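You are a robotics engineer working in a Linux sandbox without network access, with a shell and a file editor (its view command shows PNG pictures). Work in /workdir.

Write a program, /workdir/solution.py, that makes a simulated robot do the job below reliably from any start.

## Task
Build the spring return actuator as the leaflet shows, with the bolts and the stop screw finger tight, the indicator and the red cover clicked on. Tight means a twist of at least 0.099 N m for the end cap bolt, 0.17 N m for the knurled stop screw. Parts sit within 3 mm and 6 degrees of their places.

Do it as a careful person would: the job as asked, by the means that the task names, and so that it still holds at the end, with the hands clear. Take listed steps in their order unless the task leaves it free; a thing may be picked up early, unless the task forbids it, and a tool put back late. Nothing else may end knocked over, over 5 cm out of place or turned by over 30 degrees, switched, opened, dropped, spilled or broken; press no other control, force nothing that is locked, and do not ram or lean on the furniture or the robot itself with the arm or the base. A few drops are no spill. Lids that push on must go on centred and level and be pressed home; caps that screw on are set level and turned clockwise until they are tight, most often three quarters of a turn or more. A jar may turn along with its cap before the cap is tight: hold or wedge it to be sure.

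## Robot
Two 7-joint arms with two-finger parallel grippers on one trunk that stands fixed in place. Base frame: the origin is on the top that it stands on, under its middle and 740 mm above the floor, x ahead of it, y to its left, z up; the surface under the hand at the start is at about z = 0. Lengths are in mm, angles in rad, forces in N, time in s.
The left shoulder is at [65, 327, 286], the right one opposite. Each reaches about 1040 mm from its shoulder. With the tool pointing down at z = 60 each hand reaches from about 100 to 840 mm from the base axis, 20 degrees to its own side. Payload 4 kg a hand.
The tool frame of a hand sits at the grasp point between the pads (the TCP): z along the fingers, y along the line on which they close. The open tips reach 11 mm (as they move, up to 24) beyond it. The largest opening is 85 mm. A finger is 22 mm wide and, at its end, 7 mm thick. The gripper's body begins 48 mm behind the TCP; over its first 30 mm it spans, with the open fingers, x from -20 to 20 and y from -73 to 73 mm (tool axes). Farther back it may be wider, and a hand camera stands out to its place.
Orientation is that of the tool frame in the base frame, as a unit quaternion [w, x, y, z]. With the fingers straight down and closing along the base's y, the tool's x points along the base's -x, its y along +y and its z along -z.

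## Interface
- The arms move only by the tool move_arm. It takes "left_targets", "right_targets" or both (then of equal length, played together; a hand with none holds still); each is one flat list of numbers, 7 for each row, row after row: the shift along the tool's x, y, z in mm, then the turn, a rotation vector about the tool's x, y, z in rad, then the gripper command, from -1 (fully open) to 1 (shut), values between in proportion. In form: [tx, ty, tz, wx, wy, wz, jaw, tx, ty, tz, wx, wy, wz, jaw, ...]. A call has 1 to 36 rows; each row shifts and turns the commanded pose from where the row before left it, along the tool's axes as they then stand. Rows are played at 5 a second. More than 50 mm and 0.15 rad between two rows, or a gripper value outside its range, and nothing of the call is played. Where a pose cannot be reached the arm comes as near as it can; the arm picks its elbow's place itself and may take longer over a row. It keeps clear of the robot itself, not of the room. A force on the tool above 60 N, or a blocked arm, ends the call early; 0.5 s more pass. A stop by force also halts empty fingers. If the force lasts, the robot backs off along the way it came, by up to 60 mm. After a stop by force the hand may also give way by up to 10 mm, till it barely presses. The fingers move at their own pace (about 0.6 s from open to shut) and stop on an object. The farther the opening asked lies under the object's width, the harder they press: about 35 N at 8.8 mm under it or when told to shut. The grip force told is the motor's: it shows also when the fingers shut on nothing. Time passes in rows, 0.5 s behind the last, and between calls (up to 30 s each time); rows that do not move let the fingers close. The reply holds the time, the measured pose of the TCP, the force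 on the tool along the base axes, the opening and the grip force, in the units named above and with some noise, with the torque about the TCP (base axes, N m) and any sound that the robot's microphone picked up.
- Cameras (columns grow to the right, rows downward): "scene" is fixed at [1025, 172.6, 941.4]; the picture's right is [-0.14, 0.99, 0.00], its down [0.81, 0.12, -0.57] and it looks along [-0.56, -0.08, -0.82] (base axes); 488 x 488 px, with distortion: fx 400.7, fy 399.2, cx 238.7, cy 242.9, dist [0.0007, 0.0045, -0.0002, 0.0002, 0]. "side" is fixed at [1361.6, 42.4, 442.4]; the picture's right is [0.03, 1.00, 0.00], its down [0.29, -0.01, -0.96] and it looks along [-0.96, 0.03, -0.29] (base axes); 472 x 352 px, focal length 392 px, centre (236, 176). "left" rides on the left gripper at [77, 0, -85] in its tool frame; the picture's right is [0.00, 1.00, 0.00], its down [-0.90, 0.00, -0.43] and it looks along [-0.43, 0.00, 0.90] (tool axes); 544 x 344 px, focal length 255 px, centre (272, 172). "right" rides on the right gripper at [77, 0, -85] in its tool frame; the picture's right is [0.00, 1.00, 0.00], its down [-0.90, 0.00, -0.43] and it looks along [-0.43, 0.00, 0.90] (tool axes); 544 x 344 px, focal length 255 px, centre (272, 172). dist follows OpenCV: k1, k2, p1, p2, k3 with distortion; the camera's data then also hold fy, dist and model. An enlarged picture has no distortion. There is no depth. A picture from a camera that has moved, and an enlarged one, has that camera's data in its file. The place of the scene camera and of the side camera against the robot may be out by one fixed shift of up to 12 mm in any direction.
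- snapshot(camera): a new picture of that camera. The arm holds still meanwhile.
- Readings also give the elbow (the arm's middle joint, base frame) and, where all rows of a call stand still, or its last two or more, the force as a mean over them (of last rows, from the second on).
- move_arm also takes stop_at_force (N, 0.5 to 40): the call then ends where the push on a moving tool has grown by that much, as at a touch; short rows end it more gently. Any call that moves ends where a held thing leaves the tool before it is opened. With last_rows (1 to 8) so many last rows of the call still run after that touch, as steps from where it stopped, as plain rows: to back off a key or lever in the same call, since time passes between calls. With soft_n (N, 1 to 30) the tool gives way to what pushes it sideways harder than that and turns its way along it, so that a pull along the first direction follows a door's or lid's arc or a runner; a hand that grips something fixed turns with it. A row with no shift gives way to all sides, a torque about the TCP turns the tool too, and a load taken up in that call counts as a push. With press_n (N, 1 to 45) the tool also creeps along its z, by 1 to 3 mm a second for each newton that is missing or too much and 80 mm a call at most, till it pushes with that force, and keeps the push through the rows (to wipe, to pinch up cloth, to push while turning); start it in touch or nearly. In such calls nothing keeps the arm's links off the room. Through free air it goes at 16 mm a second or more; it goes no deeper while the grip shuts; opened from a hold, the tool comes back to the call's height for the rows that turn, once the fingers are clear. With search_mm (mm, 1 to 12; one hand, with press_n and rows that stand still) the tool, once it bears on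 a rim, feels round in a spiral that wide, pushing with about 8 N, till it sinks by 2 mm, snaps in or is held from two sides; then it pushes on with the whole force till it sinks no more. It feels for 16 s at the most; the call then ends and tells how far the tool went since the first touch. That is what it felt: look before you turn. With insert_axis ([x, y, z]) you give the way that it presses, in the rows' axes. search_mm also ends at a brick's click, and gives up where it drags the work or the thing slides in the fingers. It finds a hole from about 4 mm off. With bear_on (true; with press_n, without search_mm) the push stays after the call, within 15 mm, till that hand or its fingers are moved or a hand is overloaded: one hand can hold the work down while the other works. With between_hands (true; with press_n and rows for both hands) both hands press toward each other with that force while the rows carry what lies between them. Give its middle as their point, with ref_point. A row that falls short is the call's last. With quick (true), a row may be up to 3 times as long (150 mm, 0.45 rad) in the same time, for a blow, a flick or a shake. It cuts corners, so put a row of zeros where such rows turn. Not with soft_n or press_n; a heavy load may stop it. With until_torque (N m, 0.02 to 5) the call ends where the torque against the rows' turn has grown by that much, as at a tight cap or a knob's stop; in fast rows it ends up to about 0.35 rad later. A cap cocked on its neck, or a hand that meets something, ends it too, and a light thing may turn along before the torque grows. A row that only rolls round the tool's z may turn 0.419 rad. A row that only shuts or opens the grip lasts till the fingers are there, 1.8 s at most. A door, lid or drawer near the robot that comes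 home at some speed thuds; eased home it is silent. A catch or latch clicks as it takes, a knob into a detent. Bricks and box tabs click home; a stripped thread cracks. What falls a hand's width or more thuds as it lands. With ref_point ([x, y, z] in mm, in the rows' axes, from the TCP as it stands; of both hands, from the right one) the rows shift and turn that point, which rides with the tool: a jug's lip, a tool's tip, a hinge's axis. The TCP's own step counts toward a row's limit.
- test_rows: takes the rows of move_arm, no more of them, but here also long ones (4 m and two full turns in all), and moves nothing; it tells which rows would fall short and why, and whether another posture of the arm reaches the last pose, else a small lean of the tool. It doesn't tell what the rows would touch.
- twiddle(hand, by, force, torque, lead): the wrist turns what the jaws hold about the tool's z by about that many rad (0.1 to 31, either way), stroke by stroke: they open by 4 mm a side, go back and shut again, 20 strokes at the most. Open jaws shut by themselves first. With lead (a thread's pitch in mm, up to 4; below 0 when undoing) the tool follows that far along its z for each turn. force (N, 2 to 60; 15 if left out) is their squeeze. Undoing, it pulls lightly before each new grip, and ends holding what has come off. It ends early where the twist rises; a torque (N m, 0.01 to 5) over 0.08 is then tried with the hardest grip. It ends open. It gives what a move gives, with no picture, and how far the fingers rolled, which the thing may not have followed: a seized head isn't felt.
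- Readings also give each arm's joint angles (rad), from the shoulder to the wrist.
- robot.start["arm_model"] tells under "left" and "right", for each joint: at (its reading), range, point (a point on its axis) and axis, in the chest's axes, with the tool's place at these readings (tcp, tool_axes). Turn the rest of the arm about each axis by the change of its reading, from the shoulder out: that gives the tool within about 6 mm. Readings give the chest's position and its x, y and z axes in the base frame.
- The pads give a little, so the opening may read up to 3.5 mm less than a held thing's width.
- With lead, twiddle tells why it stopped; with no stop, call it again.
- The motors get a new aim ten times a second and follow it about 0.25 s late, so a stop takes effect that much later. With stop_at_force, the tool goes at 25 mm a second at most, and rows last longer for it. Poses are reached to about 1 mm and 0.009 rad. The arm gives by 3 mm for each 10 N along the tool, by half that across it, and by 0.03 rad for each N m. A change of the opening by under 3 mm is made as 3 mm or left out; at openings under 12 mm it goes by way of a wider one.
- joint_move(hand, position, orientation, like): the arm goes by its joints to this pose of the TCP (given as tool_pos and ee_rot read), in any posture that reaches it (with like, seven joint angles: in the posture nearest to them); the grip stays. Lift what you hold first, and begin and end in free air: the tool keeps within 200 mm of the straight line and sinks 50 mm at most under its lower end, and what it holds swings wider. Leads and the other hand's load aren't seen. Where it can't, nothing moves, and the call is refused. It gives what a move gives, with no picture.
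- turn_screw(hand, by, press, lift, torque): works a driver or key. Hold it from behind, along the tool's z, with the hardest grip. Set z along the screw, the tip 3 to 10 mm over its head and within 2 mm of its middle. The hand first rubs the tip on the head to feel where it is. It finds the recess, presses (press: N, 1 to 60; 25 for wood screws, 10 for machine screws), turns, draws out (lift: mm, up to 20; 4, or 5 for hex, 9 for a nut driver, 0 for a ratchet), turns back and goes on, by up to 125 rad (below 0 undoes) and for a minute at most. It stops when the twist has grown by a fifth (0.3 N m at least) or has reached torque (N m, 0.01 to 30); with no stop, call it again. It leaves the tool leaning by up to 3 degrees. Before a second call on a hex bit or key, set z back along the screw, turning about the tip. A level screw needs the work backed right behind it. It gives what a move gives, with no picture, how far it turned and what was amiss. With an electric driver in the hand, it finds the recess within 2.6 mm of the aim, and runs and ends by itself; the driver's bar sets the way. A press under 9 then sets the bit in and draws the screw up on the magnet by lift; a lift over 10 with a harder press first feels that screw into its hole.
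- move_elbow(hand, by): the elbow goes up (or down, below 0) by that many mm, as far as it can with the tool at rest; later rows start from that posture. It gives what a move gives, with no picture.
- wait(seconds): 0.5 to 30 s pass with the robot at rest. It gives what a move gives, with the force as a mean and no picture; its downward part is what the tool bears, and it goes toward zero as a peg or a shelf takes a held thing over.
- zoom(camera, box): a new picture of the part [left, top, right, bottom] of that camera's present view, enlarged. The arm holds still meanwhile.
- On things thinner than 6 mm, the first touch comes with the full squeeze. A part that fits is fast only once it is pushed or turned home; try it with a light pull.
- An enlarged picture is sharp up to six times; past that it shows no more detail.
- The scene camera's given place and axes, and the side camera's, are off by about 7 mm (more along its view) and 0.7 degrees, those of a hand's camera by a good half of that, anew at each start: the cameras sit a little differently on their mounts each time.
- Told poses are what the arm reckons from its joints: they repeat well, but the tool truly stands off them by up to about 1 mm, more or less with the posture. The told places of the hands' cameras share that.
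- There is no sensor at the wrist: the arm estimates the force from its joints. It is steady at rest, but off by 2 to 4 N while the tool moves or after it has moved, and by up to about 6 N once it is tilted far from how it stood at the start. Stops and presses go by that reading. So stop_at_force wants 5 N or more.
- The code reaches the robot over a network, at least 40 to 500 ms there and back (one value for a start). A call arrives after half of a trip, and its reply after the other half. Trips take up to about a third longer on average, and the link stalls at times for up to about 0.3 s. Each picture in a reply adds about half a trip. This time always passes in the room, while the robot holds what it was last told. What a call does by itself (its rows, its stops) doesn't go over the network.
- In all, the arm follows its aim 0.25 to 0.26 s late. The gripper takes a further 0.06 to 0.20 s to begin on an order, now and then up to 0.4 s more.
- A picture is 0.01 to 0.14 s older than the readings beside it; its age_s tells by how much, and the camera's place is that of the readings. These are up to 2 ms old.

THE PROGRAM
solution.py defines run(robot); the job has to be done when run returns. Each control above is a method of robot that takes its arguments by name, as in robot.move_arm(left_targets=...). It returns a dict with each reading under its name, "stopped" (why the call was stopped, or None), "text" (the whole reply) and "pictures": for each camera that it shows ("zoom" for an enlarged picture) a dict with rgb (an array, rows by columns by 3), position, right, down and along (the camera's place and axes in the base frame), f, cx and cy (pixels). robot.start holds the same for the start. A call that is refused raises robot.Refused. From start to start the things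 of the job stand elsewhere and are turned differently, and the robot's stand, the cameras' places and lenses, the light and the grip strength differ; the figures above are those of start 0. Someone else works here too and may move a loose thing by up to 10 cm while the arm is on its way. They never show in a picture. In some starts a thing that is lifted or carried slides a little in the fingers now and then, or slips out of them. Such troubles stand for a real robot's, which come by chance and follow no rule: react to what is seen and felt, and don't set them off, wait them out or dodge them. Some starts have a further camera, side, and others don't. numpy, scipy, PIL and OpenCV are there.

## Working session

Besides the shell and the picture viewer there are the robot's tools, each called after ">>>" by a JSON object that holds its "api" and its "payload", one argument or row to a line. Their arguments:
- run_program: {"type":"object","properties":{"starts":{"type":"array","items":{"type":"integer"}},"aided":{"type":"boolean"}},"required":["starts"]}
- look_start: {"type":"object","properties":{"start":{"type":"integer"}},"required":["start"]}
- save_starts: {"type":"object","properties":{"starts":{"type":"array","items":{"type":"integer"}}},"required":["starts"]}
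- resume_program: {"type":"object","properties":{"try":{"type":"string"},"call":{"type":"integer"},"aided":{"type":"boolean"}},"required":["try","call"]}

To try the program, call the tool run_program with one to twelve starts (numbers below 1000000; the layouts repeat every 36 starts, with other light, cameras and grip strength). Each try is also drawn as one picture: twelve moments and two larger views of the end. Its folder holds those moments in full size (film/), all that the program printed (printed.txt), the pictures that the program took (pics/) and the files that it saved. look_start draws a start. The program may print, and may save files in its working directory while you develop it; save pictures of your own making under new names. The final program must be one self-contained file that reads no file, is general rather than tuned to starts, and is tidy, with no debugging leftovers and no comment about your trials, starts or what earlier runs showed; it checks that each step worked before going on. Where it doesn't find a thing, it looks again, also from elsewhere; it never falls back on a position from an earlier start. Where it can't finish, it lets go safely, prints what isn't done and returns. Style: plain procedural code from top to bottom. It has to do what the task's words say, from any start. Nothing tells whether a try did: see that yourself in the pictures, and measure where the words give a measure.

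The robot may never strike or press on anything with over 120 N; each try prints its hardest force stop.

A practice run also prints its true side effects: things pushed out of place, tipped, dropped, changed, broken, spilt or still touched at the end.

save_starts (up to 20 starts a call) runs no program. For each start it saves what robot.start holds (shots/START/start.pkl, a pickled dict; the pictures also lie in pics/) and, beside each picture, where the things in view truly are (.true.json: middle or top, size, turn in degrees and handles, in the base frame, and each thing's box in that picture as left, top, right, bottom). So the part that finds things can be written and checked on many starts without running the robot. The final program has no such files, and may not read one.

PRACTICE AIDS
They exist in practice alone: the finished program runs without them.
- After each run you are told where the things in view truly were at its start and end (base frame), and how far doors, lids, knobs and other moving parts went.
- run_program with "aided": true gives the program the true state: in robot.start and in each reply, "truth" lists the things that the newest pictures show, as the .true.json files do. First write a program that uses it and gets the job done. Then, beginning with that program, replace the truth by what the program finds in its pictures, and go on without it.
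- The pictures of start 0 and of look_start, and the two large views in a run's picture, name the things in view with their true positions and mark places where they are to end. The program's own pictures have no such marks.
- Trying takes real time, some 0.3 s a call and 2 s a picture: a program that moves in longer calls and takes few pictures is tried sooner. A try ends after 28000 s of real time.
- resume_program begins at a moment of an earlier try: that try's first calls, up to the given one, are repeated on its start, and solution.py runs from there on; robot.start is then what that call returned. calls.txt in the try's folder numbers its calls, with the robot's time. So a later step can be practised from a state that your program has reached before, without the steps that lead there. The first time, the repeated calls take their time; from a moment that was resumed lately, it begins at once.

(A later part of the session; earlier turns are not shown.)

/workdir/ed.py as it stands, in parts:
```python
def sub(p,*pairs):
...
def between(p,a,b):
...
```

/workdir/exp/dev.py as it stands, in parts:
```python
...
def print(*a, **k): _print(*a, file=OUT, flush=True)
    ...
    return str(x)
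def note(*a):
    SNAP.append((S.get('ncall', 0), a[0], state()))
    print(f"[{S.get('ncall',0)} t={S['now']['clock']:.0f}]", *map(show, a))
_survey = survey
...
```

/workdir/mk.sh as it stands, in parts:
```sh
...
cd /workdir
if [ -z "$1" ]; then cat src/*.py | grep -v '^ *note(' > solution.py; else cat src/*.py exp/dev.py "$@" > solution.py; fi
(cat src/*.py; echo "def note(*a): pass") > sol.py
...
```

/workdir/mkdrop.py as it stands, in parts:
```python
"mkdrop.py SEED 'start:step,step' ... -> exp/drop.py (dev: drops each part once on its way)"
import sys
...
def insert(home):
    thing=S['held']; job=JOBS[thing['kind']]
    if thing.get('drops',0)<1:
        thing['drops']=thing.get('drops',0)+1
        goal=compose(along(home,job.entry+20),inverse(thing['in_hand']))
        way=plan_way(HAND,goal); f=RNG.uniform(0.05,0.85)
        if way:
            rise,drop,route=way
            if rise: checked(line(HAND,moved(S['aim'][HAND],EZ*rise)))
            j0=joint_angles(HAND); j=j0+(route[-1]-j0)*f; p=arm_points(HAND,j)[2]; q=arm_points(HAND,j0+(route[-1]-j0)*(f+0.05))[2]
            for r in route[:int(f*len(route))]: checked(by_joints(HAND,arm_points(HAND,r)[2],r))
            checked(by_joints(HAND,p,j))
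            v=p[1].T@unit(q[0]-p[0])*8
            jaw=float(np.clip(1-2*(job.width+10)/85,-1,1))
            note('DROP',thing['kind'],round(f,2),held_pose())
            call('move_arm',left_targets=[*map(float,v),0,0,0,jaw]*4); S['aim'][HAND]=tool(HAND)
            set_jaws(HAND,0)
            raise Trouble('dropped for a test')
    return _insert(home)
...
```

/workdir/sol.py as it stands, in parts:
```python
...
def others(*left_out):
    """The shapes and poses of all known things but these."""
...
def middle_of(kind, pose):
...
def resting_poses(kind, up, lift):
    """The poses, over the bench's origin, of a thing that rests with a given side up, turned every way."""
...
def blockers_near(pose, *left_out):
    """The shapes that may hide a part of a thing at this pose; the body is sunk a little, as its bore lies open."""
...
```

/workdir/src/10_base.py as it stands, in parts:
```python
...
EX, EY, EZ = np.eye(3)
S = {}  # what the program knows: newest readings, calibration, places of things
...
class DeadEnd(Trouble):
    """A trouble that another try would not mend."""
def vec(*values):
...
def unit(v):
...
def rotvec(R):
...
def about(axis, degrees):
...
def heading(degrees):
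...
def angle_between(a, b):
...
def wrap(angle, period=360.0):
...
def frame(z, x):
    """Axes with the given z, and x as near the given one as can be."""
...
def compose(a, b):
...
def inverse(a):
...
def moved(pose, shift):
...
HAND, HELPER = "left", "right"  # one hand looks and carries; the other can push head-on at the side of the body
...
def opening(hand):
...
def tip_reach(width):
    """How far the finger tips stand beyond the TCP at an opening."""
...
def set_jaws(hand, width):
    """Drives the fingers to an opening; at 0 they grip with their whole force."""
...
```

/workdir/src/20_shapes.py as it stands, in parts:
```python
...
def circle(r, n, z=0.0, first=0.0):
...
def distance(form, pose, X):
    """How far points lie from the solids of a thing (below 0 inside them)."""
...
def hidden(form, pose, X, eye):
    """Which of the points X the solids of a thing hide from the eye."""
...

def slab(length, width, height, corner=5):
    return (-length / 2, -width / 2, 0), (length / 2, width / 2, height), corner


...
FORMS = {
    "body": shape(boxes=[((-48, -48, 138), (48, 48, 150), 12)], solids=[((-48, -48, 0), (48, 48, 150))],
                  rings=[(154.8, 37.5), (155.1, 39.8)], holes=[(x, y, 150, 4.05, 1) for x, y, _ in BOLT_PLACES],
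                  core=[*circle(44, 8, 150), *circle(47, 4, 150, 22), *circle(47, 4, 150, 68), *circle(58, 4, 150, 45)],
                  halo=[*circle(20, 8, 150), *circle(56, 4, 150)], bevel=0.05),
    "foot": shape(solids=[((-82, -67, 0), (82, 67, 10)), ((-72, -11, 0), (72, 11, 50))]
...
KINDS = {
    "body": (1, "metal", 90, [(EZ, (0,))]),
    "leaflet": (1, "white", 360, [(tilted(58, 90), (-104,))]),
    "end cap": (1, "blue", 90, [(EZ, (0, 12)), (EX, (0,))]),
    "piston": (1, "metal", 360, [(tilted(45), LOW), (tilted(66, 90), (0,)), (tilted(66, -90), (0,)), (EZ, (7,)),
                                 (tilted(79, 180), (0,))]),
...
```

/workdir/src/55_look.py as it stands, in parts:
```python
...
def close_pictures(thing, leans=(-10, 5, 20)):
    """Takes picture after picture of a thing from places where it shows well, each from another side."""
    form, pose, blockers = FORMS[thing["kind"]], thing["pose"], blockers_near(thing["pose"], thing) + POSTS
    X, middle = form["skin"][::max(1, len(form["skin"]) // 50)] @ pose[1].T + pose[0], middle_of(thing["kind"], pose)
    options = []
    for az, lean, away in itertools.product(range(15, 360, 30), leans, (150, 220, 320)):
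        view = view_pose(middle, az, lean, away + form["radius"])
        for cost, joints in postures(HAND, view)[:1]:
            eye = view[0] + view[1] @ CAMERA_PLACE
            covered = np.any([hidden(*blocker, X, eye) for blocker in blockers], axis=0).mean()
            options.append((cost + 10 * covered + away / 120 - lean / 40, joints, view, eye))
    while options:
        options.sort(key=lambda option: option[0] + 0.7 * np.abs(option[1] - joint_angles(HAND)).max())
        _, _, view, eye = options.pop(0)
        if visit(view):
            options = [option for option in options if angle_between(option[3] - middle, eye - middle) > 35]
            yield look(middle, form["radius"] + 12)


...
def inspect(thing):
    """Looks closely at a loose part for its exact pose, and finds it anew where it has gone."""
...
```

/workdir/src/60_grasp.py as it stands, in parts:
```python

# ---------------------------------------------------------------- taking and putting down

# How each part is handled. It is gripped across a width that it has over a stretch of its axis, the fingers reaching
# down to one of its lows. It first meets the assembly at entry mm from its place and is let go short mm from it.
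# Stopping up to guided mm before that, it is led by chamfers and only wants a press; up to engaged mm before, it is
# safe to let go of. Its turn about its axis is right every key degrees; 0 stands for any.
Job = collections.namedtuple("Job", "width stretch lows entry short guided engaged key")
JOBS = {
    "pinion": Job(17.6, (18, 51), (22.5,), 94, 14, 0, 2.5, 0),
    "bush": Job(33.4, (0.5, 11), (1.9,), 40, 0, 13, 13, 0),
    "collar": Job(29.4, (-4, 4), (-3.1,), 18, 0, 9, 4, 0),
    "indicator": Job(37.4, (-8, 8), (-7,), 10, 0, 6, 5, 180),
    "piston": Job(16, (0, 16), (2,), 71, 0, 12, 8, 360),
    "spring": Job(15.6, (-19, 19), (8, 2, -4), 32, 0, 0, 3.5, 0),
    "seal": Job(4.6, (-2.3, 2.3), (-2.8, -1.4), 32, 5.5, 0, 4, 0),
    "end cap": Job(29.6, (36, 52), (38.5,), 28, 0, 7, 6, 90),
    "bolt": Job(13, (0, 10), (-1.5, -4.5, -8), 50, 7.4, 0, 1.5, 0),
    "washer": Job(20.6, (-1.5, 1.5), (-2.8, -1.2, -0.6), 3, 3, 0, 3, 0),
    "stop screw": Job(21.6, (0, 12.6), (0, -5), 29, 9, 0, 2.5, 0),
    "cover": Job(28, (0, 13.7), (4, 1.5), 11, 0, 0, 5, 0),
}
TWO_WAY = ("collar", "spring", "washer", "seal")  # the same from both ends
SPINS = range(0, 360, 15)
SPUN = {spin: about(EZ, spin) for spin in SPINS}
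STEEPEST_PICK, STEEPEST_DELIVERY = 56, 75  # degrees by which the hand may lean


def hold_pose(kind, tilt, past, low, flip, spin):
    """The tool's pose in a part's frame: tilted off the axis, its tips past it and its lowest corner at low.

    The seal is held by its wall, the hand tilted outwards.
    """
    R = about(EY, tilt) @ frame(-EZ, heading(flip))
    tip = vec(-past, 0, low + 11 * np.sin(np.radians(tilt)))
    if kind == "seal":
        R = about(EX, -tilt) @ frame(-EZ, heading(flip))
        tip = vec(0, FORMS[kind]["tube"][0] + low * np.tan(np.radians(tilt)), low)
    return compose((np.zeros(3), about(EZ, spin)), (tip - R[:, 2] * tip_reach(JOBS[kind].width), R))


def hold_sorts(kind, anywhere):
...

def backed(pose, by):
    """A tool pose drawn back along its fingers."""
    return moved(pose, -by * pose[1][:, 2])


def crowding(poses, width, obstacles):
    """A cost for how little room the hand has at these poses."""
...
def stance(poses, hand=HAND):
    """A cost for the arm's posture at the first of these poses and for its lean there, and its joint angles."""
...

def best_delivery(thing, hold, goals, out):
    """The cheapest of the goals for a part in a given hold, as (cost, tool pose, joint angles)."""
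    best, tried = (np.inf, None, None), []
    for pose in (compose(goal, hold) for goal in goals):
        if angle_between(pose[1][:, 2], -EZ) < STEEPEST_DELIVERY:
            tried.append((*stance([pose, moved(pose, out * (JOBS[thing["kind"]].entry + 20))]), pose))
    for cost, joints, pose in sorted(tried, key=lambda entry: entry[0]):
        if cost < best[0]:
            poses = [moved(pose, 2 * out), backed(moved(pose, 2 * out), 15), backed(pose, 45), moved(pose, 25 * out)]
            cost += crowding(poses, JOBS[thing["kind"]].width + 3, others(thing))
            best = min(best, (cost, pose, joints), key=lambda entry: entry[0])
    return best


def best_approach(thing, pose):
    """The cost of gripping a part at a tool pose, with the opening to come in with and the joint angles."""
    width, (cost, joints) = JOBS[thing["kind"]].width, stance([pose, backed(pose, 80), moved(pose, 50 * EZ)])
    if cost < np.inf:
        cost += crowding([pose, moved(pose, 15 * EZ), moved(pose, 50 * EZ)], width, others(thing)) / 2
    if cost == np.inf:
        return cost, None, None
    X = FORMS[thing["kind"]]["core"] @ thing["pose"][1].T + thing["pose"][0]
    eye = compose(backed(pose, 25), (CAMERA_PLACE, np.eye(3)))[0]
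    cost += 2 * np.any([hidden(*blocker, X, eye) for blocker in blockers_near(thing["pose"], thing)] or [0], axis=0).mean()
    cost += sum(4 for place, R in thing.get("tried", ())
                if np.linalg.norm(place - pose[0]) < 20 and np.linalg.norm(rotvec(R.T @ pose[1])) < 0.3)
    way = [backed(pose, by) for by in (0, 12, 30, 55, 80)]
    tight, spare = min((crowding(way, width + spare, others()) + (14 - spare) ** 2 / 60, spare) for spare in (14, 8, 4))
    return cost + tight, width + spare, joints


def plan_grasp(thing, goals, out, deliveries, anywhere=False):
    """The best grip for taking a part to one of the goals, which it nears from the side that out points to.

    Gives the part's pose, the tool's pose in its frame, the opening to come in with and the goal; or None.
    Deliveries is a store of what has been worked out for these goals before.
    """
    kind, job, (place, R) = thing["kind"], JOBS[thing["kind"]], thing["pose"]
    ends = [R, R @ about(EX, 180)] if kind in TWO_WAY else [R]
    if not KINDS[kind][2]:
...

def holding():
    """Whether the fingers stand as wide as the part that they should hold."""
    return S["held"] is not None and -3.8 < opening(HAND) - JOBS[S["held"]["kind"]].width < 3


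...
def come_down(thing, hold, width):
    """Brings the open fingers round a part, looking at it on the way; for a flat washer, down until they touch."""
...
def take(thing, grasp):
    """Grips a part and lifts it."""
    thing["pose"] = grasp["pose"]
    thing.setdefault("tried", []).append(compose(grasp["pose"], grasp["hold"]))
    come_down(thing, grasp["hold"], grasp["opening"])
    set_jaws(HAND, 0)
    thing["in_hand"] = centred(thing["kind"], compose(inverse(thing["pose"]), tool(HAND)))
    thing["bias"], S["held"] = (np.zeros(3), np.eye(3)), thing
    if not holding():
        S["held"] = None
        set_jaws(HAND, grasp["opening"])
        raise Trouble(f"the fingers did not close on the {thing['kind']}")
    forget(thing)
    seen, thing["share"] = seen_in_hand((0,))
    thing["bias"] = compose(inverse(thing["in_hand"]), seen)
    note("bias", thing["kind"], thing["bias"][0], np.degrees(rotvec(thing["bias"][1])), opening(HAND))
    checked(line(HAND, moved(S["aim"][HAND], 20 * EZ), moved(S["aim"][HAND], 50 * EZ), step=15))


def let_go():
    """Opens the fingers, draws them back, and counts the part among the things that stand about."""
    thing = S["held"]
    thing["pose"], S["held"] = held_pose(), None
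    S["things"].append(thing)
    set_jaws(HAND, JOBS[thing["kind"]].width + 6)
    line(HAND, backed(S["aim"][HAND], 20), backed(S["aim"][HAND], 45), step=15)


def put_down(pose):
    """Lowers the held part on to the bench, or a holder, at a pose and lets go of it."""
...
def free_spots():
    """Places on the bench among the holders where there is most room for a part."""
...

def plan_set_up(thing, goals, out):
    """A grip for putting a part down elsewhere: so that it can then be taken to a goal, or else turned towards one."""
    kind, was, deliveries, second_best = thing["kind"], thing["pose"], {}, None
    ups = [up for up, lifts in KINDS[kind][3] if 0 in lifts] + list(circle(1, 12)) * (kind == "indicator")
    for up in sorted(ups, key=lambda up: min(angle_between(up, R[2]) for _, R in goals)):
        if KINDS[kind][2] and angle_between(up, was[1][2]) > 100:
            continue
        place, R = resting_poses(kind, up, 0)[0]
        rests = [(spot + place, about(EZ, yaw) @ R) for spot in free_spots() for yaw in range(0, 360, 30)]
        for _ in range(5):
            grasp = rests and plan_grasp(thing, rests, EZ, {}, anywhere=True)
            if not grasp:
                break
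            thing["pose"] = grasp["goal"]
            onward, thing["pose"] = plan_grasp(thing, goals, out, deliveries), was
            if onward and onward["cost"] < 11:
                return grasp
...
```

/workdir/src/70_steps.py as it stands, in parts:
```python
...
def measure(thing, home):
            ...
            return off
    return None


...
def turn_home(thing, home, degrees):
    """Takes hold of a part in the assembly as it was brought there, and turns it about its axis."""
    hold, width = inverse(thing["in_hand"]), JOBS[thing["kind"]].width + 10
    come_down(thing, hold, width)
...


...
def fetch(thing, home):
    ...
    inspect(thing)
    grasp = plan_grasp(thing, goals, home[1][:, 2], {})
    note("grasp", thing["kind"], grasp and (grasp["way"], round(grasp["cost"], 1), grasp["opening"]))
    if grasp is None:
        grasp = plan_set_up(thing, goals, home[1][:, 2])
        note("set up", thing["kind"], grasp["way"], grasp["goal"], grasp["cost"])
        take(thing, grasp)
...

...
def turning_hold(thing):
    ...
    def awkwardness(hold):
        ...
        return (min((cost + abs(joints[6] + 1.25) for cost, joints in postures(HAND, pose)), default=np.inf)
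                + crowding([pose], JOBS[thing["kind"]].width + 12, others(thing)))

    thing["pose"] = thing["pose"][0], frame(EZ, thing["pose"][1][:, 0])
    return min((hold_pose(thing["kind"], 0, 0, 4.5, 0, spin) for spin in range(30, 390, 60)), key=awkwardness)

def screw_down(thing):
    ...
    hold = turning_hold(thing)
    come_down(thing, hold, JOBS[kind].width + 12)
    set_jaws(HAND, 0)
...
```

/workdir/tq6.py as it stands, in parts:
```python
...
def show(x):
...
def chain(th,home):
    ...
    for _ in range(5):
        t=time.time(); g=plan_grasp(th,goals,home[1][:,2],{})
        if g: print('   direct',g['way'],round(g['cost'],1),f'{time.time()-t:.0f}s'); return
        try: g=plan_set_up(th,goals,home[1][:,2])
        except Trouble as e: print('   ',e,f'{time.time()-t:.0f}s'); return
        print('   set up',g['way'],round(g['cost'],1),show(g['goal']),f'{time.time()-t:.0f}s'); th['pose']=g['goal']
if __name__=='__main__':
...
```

```bash
cd /workdir; cat > /tmp/e.py <<'EOF'
from ed import *
p='src/60_grasp.py'
s=open(p).read()
head='''

# ---------------------------------------------------------------- taking and putting down

# A part is gripped across a width that it has over a stretch of its axis, the fingers reaching down to one of the
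# lows; a ring is gripped by its wall, at that radius. Grips after the first serve only to put a part somewhere handier.
Grip = collections.namedtuple("Grip", "width stretch lows wall", defaults=[0])
GRIPS = {
    "pinion": [Grip(17.6, (18, 51), (22.5,)), Grip(26, (-31, 18), (-12, -28)), Grip(17.6, (-61, -31), (-56,))],
    "bush": [Grip(33.4, (0.5, 11), (1.9,))],
    "collar": [Grip(29.4, (-4, 4), (-3.1,))],
    "indicator": [Grip(37.4, (-8, 8), (-7,))],
    "piston": [Grip(16, (0, 16), (2,))],
    "spring": [Grip(15.6, (-19, 19), (8, 2, -4))],
    "seal": [Grip(4.6, (-2.3, 2.3), (-2.8, -1.4), 42.6)],
    "end cap": [Grip(29.6, (36, 52), (38.5,))],
    "bolt": [Grip(13, (0, 10), (-1.5, -4.5, -8)), Grip(7.6, (-50, 0), (-25, -38, -52))],
    "washer": [Grip(20.6, (-1.5, 1.5), (-2.8, -1.2, -0.6))],
    "stop screw": [Grip(21.6, (0, 12.6), (0, -5)), Grip(9.4, (-29, 0), (-25, -34))],
    "cover": [Grip(28, (0, 13.7), (4, 1.5))],
}
# A part first meets the assembly at entry mm from its place and is let go short mm from it. Stopping up to guided mm
# before that, it is led by chamfers and only wants a press; up to engaged mm before, it is safe to let go of.
# Its turn about its axis is right every key degrees; 0 stands for any.
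Job = collections.namedtuple("Job", "entry short guided engaged key")
JOBS = {"pinion": Job(94, 14, 0, 2.5, 0), "bush": Job(40, 0, 13, 13, 0), "collar": Job(18, 0, 9, 4, 0),
        "indicator": Job(10, 0, 6, 5, 180), "piston": Job(71, 0, 12, 8, 360), "spring": Job(32, 0, 0, 3.5, 0),
        "seal": Job(32, 5.5, 0, 4, 0), "end cap": Job(28, 0, 7, 6, 90), "bolt": Job(50, 7.4, 0, 1.5, 0),
        "washer": Job(3, 3, 0, 3, 0), "stop screw": Job(29, 9, 0, 2.5, 0), "cover": Job(11, 0, 0, 5, 0)}
TWO_WAY = ("collar", "spring", "washer", "seal")  # the same from both ends
SPINS = range(0, 360, 15)
SPUN = {spin: about(EZ, spin) for spin in SPINS}
STEEPEST_PICK, STEEPEST_DELIVERY = 56, 75  # degrees by which the hand may lean


def hold_pose(grip, tilt, past, low, flip, spin):
    """The tool's pose in a part's frame: tilted off the axis, its tips past it and its lowest corner at low.

    On a wall the hand is tilted outwards.
    """
    R = about(EY, tilt) @ frame(-EZ, heading(flip))
    tip = vec(-past, 0, low + 11 * np.sin(np.radians(tilt)))
    if grip.wall:
        R = about(EX, -tilt) @ frame(-EZ, heading(flip))
        tip = vec(0, grip.wall + low * np.tan(np.radians(tilt)), low)
    return compose((np.zeros(3), about(EZ, spin)), (tip - R[:, 2] * tip_reach(grip.width), R))


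def hold_sorts(grip, anywhere):
    """The ways to take a grip, but for the spin about the part's axis, as (cost, way): by how well the pads bear."""
    if grip.wall:
        return [(2.0 * grip.lows.index(low), (grip, tilt, 0, low, flip))
                for tilt in (15, 8, 0) for low in grip.lows for flip in (0, 180)]
    z, length, sorts = np.linspace(*grip.stretch, 40), grip.stretch[1] - grip.stretch[0], []
    lows = (*grip.lows, grip.stretch[0] - 6, grip.stretch[0] - 14) if anywhere else grip.lows
    for tilt, past, low in itertools.product((*range(0, 91, 10), 110, 130), (-2, 0, 2.5, 5, 8), lows):
        sine, cosine = np.sin(np.radians(tilt)), np.cos(np.radians(tilt))
        above = z - low - 11 * sine
        depth, aside = past * sine + above * cosine, past * cosine - above * sine
        bearing = np.mean(np.clip(depth / min(5, length / 2), 0, 1) * np.clip((11 - np.abs(aside)) / 2, 0, 1)) * length
        sorts.append((bearing, (past * cosine / 8) ** 2 + 0.3 * lows.index(low), (grip, tilt, past, low)))
    ample = min(max(sort[0] for sort in sorts), 18 if grip is GRIPS["pinion"][0] else 9)
    return [(cost + 8 * max(0, 1 - bearing / ample) ** 2, (*way, flip))
            for bearing, cost, way in sorts if bearing > 0.4 * ample for flip in (0, 180)]


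'''
s=head+s[s.index('def backed('):]
open(p,'w').write(s)
sub(p,
('def best_delivery(thing, hold, goals, out):','def best_delivery(thing, hold, width, goals, out):'),
('cost += crowding(poses, JOBS[thing["kind"]].width + 3, others(thing))','cost += crowding(poses, width + 3, others(thing))'),
('def best_approach(thing, pose):','def best_approach(thing, pose, width):'),
('''    width, (cost, joints) = JOBS[thing["kind"]].width, stance([pose, backed(pose, 80), moved(pose, 50 * EZ)])
    if cost < np.inf:
        cost += crowding([pose, moved(pose, 15 * EZ), moved(pose, 50 * EZ)], width, others(thing)) / 2
    if cost == np.inf:
        return cost, None, None
''','''    cramp = crowding([pose, moved(pose, 15 * EZ), moved(pose, 50 * EZ)], width, others(thing))
    cost, joints = stance([pose, backed(pose, 80), moved(pose, 50 * EZ)]) if cramp < np.inf else (np.inf, None)
    if cost == np.inf:
        return cost, None, None
'''),
('''    cost += 2 * np.any([hidden(*blocker, X, eye) for blocker in blockers_near(thing["pose"], thing)] or [0], axis=0).mean()
''','''    cost += cramp / 2 + 2 * covered(X, eye, blockers_near(thing["pose"], thing))
'''),
(between(p,'def plan_grasp','def holding'), '''def grasp_options(thing, goal_lean, anywhere):
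    """The grips worth trying on a part as it lies, as (least cost, own cost, way, end, spin), cheapest first."""
    kind, R, options = thing["kind"], thing["pose"][1], []
    ends = [R, R @ about(EX, 180)] if kind in TWO_WAY else [R]
    if not KINDS[kind][2]:
        ends = [frame(end[:, 2], EZ if abs(end[2, 2]) < 0.99 else S["body"]["pose"][1][:, 0]) for end in ends]
    sorts = [sort for grip in GRIPS[kind][:None if anywhere else 1] for sort in hold_sorts(grip, anywhere)]
    for (cost, way), end, spin in itertools.product(sorts, ends, SPINS):
        (ahead, aside, upward), tilt = end[2] @ SPUN[spin], np.radians(way[1])
        lean = np.degrees(np.arccos(np.clip(np.sin(tilt) * ahead + np.cos(tilt) * upward, -1, 1)))
        if lean < STEEPEST_PICK and abs(goal_lean - way[1]) < STEEPEST_DELIVERY:
            cost += (aside / 0.3) ** 2 + (wrap(spin - 30, 60) * upward / 12) ** 2 * (kind == "bolt")
            options.append((cost + (lean / 35) ** 2 + ((goal_lean - way[1]) / 35) ** 2, cost, way, end, spin))
    return sorted(options, key=lambda option: option[0])


def plan_grasp(thing, goals, out, approaches, deliveries, anywhere=False):
    """The best grip for taking a part to one of the goals, which it nears from the side that out points to; or None.

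    Approaches and deliveries keep what has been worked out for the part where it lies, and for these goals.
    """
    key, place, best, patience = JOBS[thing["kind"]].key, thing["pose"][0], {"cost": np.inf}, 120
    for least, cost, way, end, spin in grasp_options(thing, angle_between(goals[0][1][:, 2], EZ), anywhere):
        if least > min(best["cost"] - 0.3, 12) or patience <= 0:
            break
        hold, width = hold_pose(*way, spin), way[0].width
        here, there = (way, end.tobytes(), spin), (*way, spin % key if key else 0)
        if cost + deliveries.get(there, (0,))[0] >= best["cost"] - 0.3:
            continue
        if here not in approaches:
            approaches[here] = best_approach(thing, compose((place, end), hold), width)
        approach, spread, joints = approaches[here]
        patience -= best["cost"] < 4
        if cost + approach >= best["cost"] - 0.3:
            continue
        if there not in deliveries:
            deliveries[there] = best_delivery(thing, hold_pose(*there), width, goals, out)
        delivery, pose, far_joints = deliveries[there]
        cost += approach + delivery + (0.2 * np.abs(joints - far_joints).max() if delivery < np.inf else 0)
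        if cost < best["cost"]:
            best = {"cost": cost, "pose": (place, end), "grip": way[0], "hold": hold, "opening": spread,
                    "goal": compose(pose, inverse(hold))}
            note("", best.update(way=(*way[1:], spin, way[0].width)))
    return best if best["cost"] < np.inf else None


def centred(grip, hold):
    """A part's pose in the tool frame once the closing fingers have drawn it to their middle."""
    place, R = inverse(hold)
    if grip.wall:
        wall = place + R @ (grip.wall * unit(hold[0] * (1, 1, 0)))
        return place - wall[1] * EY, R
    gripped = np.mean(grip.stretch) * EZ
    level = frame(R[:, 2] * (1, 0, 1), R[:, 0])
    return (place + R @ gripped) * (1, 0, 1) - level @ gripped, level


'''),
('opening(HAND) - JOBS[S["held"]["kind"]].width < 3','opening(HAND) - S["held"]["grip"].width < 3'),
('''    thing["in_hand"] = centred(thing["kind"], compose(''','''    thing["in_hand"] = centred(thing["grip"], compose('''),
('''    thing["pose"] = grasp["pose"]
''','''    thing["pose"], thing["grip"] = grasp["pose"], grasp["grip"]
'''),
('set_jaws(HAND, JOBS[thing["kind"]].width + 6)','set_jaws(HAND, thing["grip"].width + 6)'),
(open(p).read()[open(p).read().index('def plan_set_up'):], '''def plan_set_up(thing, goals, out=None):
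    """A grip for putting a part down elsewhere, turned towards the goals as far as can be; or None.

    Given the side from which the goals are neared, it tries for a place from which the part can go on to them.
    """
    kind, was, approaches, deliveries, first = thing["kind"], thing["pose"], {}, {}, None
    ups = [up for up, lifts in KINDS[kind][3] if 0 in lifts] + list(circle(1, 12)) * (kind == "indicator")
    for up in sorted(ups, key=lambda up: min(angle_between(up, R[2]) for _, R in goals)):
        place, R = resting_poses(kind, up, 0)[0]
        rests = [(spot + place, about(EZ, yaw) @ R) for spot in free_spots() for yaw in range(0, 360, 30)]
        for _ in range(5 if kind in TWO_WAY or angle_between(up, was[1][2]) < 100 or not KINDS[kind][2] else 0):
            grasp = plan_grasp(thing, rests, EZ, approaches, {}, anywhere=True) if rests else None
            if grasp is None:
                break
            thing["pose"], first = grasp["goal"], first or grasp
            onward = grasp if out is None else plan_grasp(thing, goals, out, {}, deliveries)
            thing["pose"] = was
            if onward and onward["cost"] < 11:
                return grasp
            rests = [rest for rest in rests if np.linalg.norm(rotvec(rest[1].T @ grasp["goal"][1])) > 0.6]
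        if first:
            return first
    return None


def set_up(thing, goals, out):
    """Puts a part that can't be gripped for its goals down elsewhere, or else a loose one that is in the way."""
    def gap(other):
        return distance(FORMS[other["kind"]], other["pose"], middle_of(thing["kind"], thing["pose"]))

    near = [other for other in S["things"] if other["kind"] in JOBS and not other["fitted"] and gap(other) < 70]
    for mover in sorted(near, key=lambda other: -np.inf if other is thing else gap(other)):
        if mover is not thing:
            inspect(mover)
        grasp = plan_set_up(thing, goals, out) if mover is thing else plan_set_up(mover, [mover["pose"]])
        if grasp:
            note("set up", mover["kind"], grasp["way"], grasp["goal"], grasp["cost"])
            take(mover, grasp)
            return put_down(grasp["goal"])
    raise DeadEnd(f"the {thing['kind']} can't be gripped where it lies")
'''))
sub('src/55_look.py', ('''            covered = np.any([hidden(*blocker, X, eye) for blocker in blockers], axis=0).mean()
            options.append((cost + 10 * covered + away''','''            options.append((cost + 10 * covered(X, eye, blockers) + away'''))
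sub('src/20_shapes.py', ('def slab(','''def covered(X, eye, solids):
    """The share of the points X that some solids, each a (form, pose), hide from the eye."""
    return np.mean(np.any([hidden(form, pose, X, eye) for form, pose in solids], axis=0))


def slab('''))
p='src/70_steps.py'
sub(p, ('''    hold, width = inverse(thing["in_hand"]), JOBS[thing["kind"]].width + 10''','''    hold, width = inverse(thing["in_hand"]), thing["grip"].width + 10'''),
('''home[1][:, 2], {})
    note("grasp"''','''home[1][:, 2], {}, {})
    note("grasp"'''),
(between(p,'        grasp = plan_set_up','        return None\n    take'),'''        set_up(thing, goals, home[1][:, 2])
'''),
('crowding([pose], JOBS[thing["kind"]].width + 12','crowding([pose], thing["grip"].width + 12'),
('hold_pose(thing["kind"], 0, 0, 4.5','hold_pose(thing["grip"], 0, 0, 4.5'),
('come_down(thing, hold, JOBS[kind].width + 12)','come_down(thing, hold, thing["grip"].width + 12)'))
sub('exp/dev.py',('''def note(*a):
''','''def note(*a):
    if not a[0]: return
'''))
sub('mkdrop.py',('job.width+10',"thing['grip'].width+10"))
sub('tq6.py',("home[1][:,2],{})","home[1][:,2],{},{})"),("        try: g=plan_set_up(th,goals,home[1][:,2])\n        except Trouble as e: print('   ',e,f'{time.time()-t:.0f}s'); return\n        print('   set up',g['way'],round(g['cost'],1),show(g['goal']),f'{time.time()-t:.0f}s'); th['pose']=g['goal']",
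"""        def take(m,g): print('   set up',m['kind'],g['way'],round(g['cost'],1),show(g['goal']),f'{time.time()-t:.0f}s'); m['pose']=g['goal']
        sol.take=take; sol.put_down=sol.inspect=lambda *a:None
        try: set_up(th,goals,home[1][:,2])
        except Trouble as e: print('   ',e,f'{time.time()-t:.0f}s'); return"""))
EOF
python3 /tmp/e.py; grep -n "JOBS\[[^]]*\]*\]\.\(width\|stretch\|lows\)\|job\.\(width\|stretch\|lows\)" src/*.py; ./mk.sh /dev/null; OMP_NUM_THREADS=1 timeout 550 python3 tq6.py
```

```text
piston B[-399. -213.   36.] up[0.7  0.   0.71] z@-163
   direct (50, 5, 2, 0, 0, 16) 4.3 1s
bolt B[110.  15.   6.] up[ 1.   -0.    0.05] z@135
   set up bolt (90, 2.5, -25, 0, 0, 7.6) 2.0 B[  38. -127.    6.] up[1.   0.   0.05] z@135 27s
   set up bolt (90, 2.5, -25, 0, 0, 7.6) 1.6 B[120. -10.   6.] up[1.   0.   0.05] z@135 22s
   set up bolt (90, 2.5, -25, 0, 0, 7.6) 1.5 B[  38. -127.    6.] up[1.   0.   0.05] z@135 18s
   set up bolt (90, 2.5, -25, 0, 0, 7.6) 1.6 B[120. -10.   6.] up[1.   0.   0.05] z@135 24s
   set up bolt (90, 2.5, -25, 0, 0, 7.6) 1.5 B[  38. -127.    6.] up[1.   0.   0.05] z@135 24s
cover B[  74. -118.   14.] up[-0.  0. -1.] z@139
   set up cover (130, 8, -6, 0, 345, 28) 9.4 B[ -30. -123.   14.] up[ 0.97 -0.26 -0.  ] z@105 4s
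   set up cover (90, 5, 1.5, 0, 0, 28) 6.3 B[  78. -127.   14.] up[1. 0. 0.] z@45 7s
   direct (70, 5, 1.5, 0, 0, 28) 5.7 1s
indicator B[ -17. -152.   19.] up[ 0.92 -0.38  0.  ] z@-78
   set up spring (0, 2.5, 8, 180, 15, 15.6) 1.4 B[  78. -129.   19.] up[0. 0. 1.] z@0 6s
   direct (90, 2.5, -7, 180, 315, 37.4) 4.7 1s
bush B[  -1. -108.   11.] up[ 0.  0. -1.] z@-103
   set up piston (50, 5, 2, 180, 0, 16) 1.5 B[ -84. -120.   38.] up[0.71 0.   0.71] z@-105 4s
   set up piston (50, 5, 2, 180, 0, 16) 1.3 B[  78. -129.   38.] up[0.71 0.   0.71] z@-75 3s
   set up piston (50, 5, 2, 180, 0, 16) 1.3 B[ -84. -120.   38.] up[0.71 0.   0.71] z@-105 3s
   set up piston (50, 5, 2, 180, 0, 16) 1.3 B[  78. -129.   38.] up[0.71 0.   0.71] z@-75 3s
   set up piston (50, 5, 2, 180, 0, 16) 1.3 B[ -84. -120.   38.] up[0.71 0.   0.71] z@-105 3s
spring B[-94. -92.   8.] up[ 1. -0. -0.] z@179
   set up spring (90, 2.5, -4, 180, 0, 15.6) 1.2 B[  76. -127.    8.] up[1. 0. 0.] z@-75 12s
   direct (60, 0, -4, 180, 0, 15.6) 7.0 2s
stop screw B[ 380. -235.   11.] up[ 1. -0.  0.] z@-95
   set up stop screw (110, 2.5, 0, 180, 0, 21.6) 1.6 B[-180.   12.   11.] up[1. 0. 0.] z@165 5s
   direct (70, 2.5, -5, 0, 0, 21.6) 6.5 1s
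(array([  78.4 , -510.32,  665.36]), array([ 110. , -820. ,  709.5])) (np.float64(0.09705932814273732), array([-1.47,  0.45, -0.  ,  0.98, -0.  ,  1.71, -0.01]))
```

```bash
cd /workdir; wc -l src/*.py solution.py; ls
```

```text
   215 src/10_base.py
   216 src/20_shapes.py
   223 src/30_vision.py
   216 src/40_motion.py
   232 src/50_find.py
   249 src/55_look.py
   331 src/60_grasp.py
   344 src/70_steps.py
  2074 solution.py
  4100 total
ana.py
cal0.npy
cal0.py
ed.py
exp
fake.py
lg.py
lib0.py
mk.sh
mkdrop.py
mont.py
nt.sh
off.py
pics
res.py
runs
shots
sol.py
solution.py
src
start0
t1.py
t2.py
t3.py
t4.py
t5.py
t6.py
t7.py
t8.py
t9.py
tab.py
tf.py
tp.py
tq.py
tq2.py
tq3.py
tq4.py
tq5.py
tq6.py
tq7.py
truth.py
v
vw.py
```

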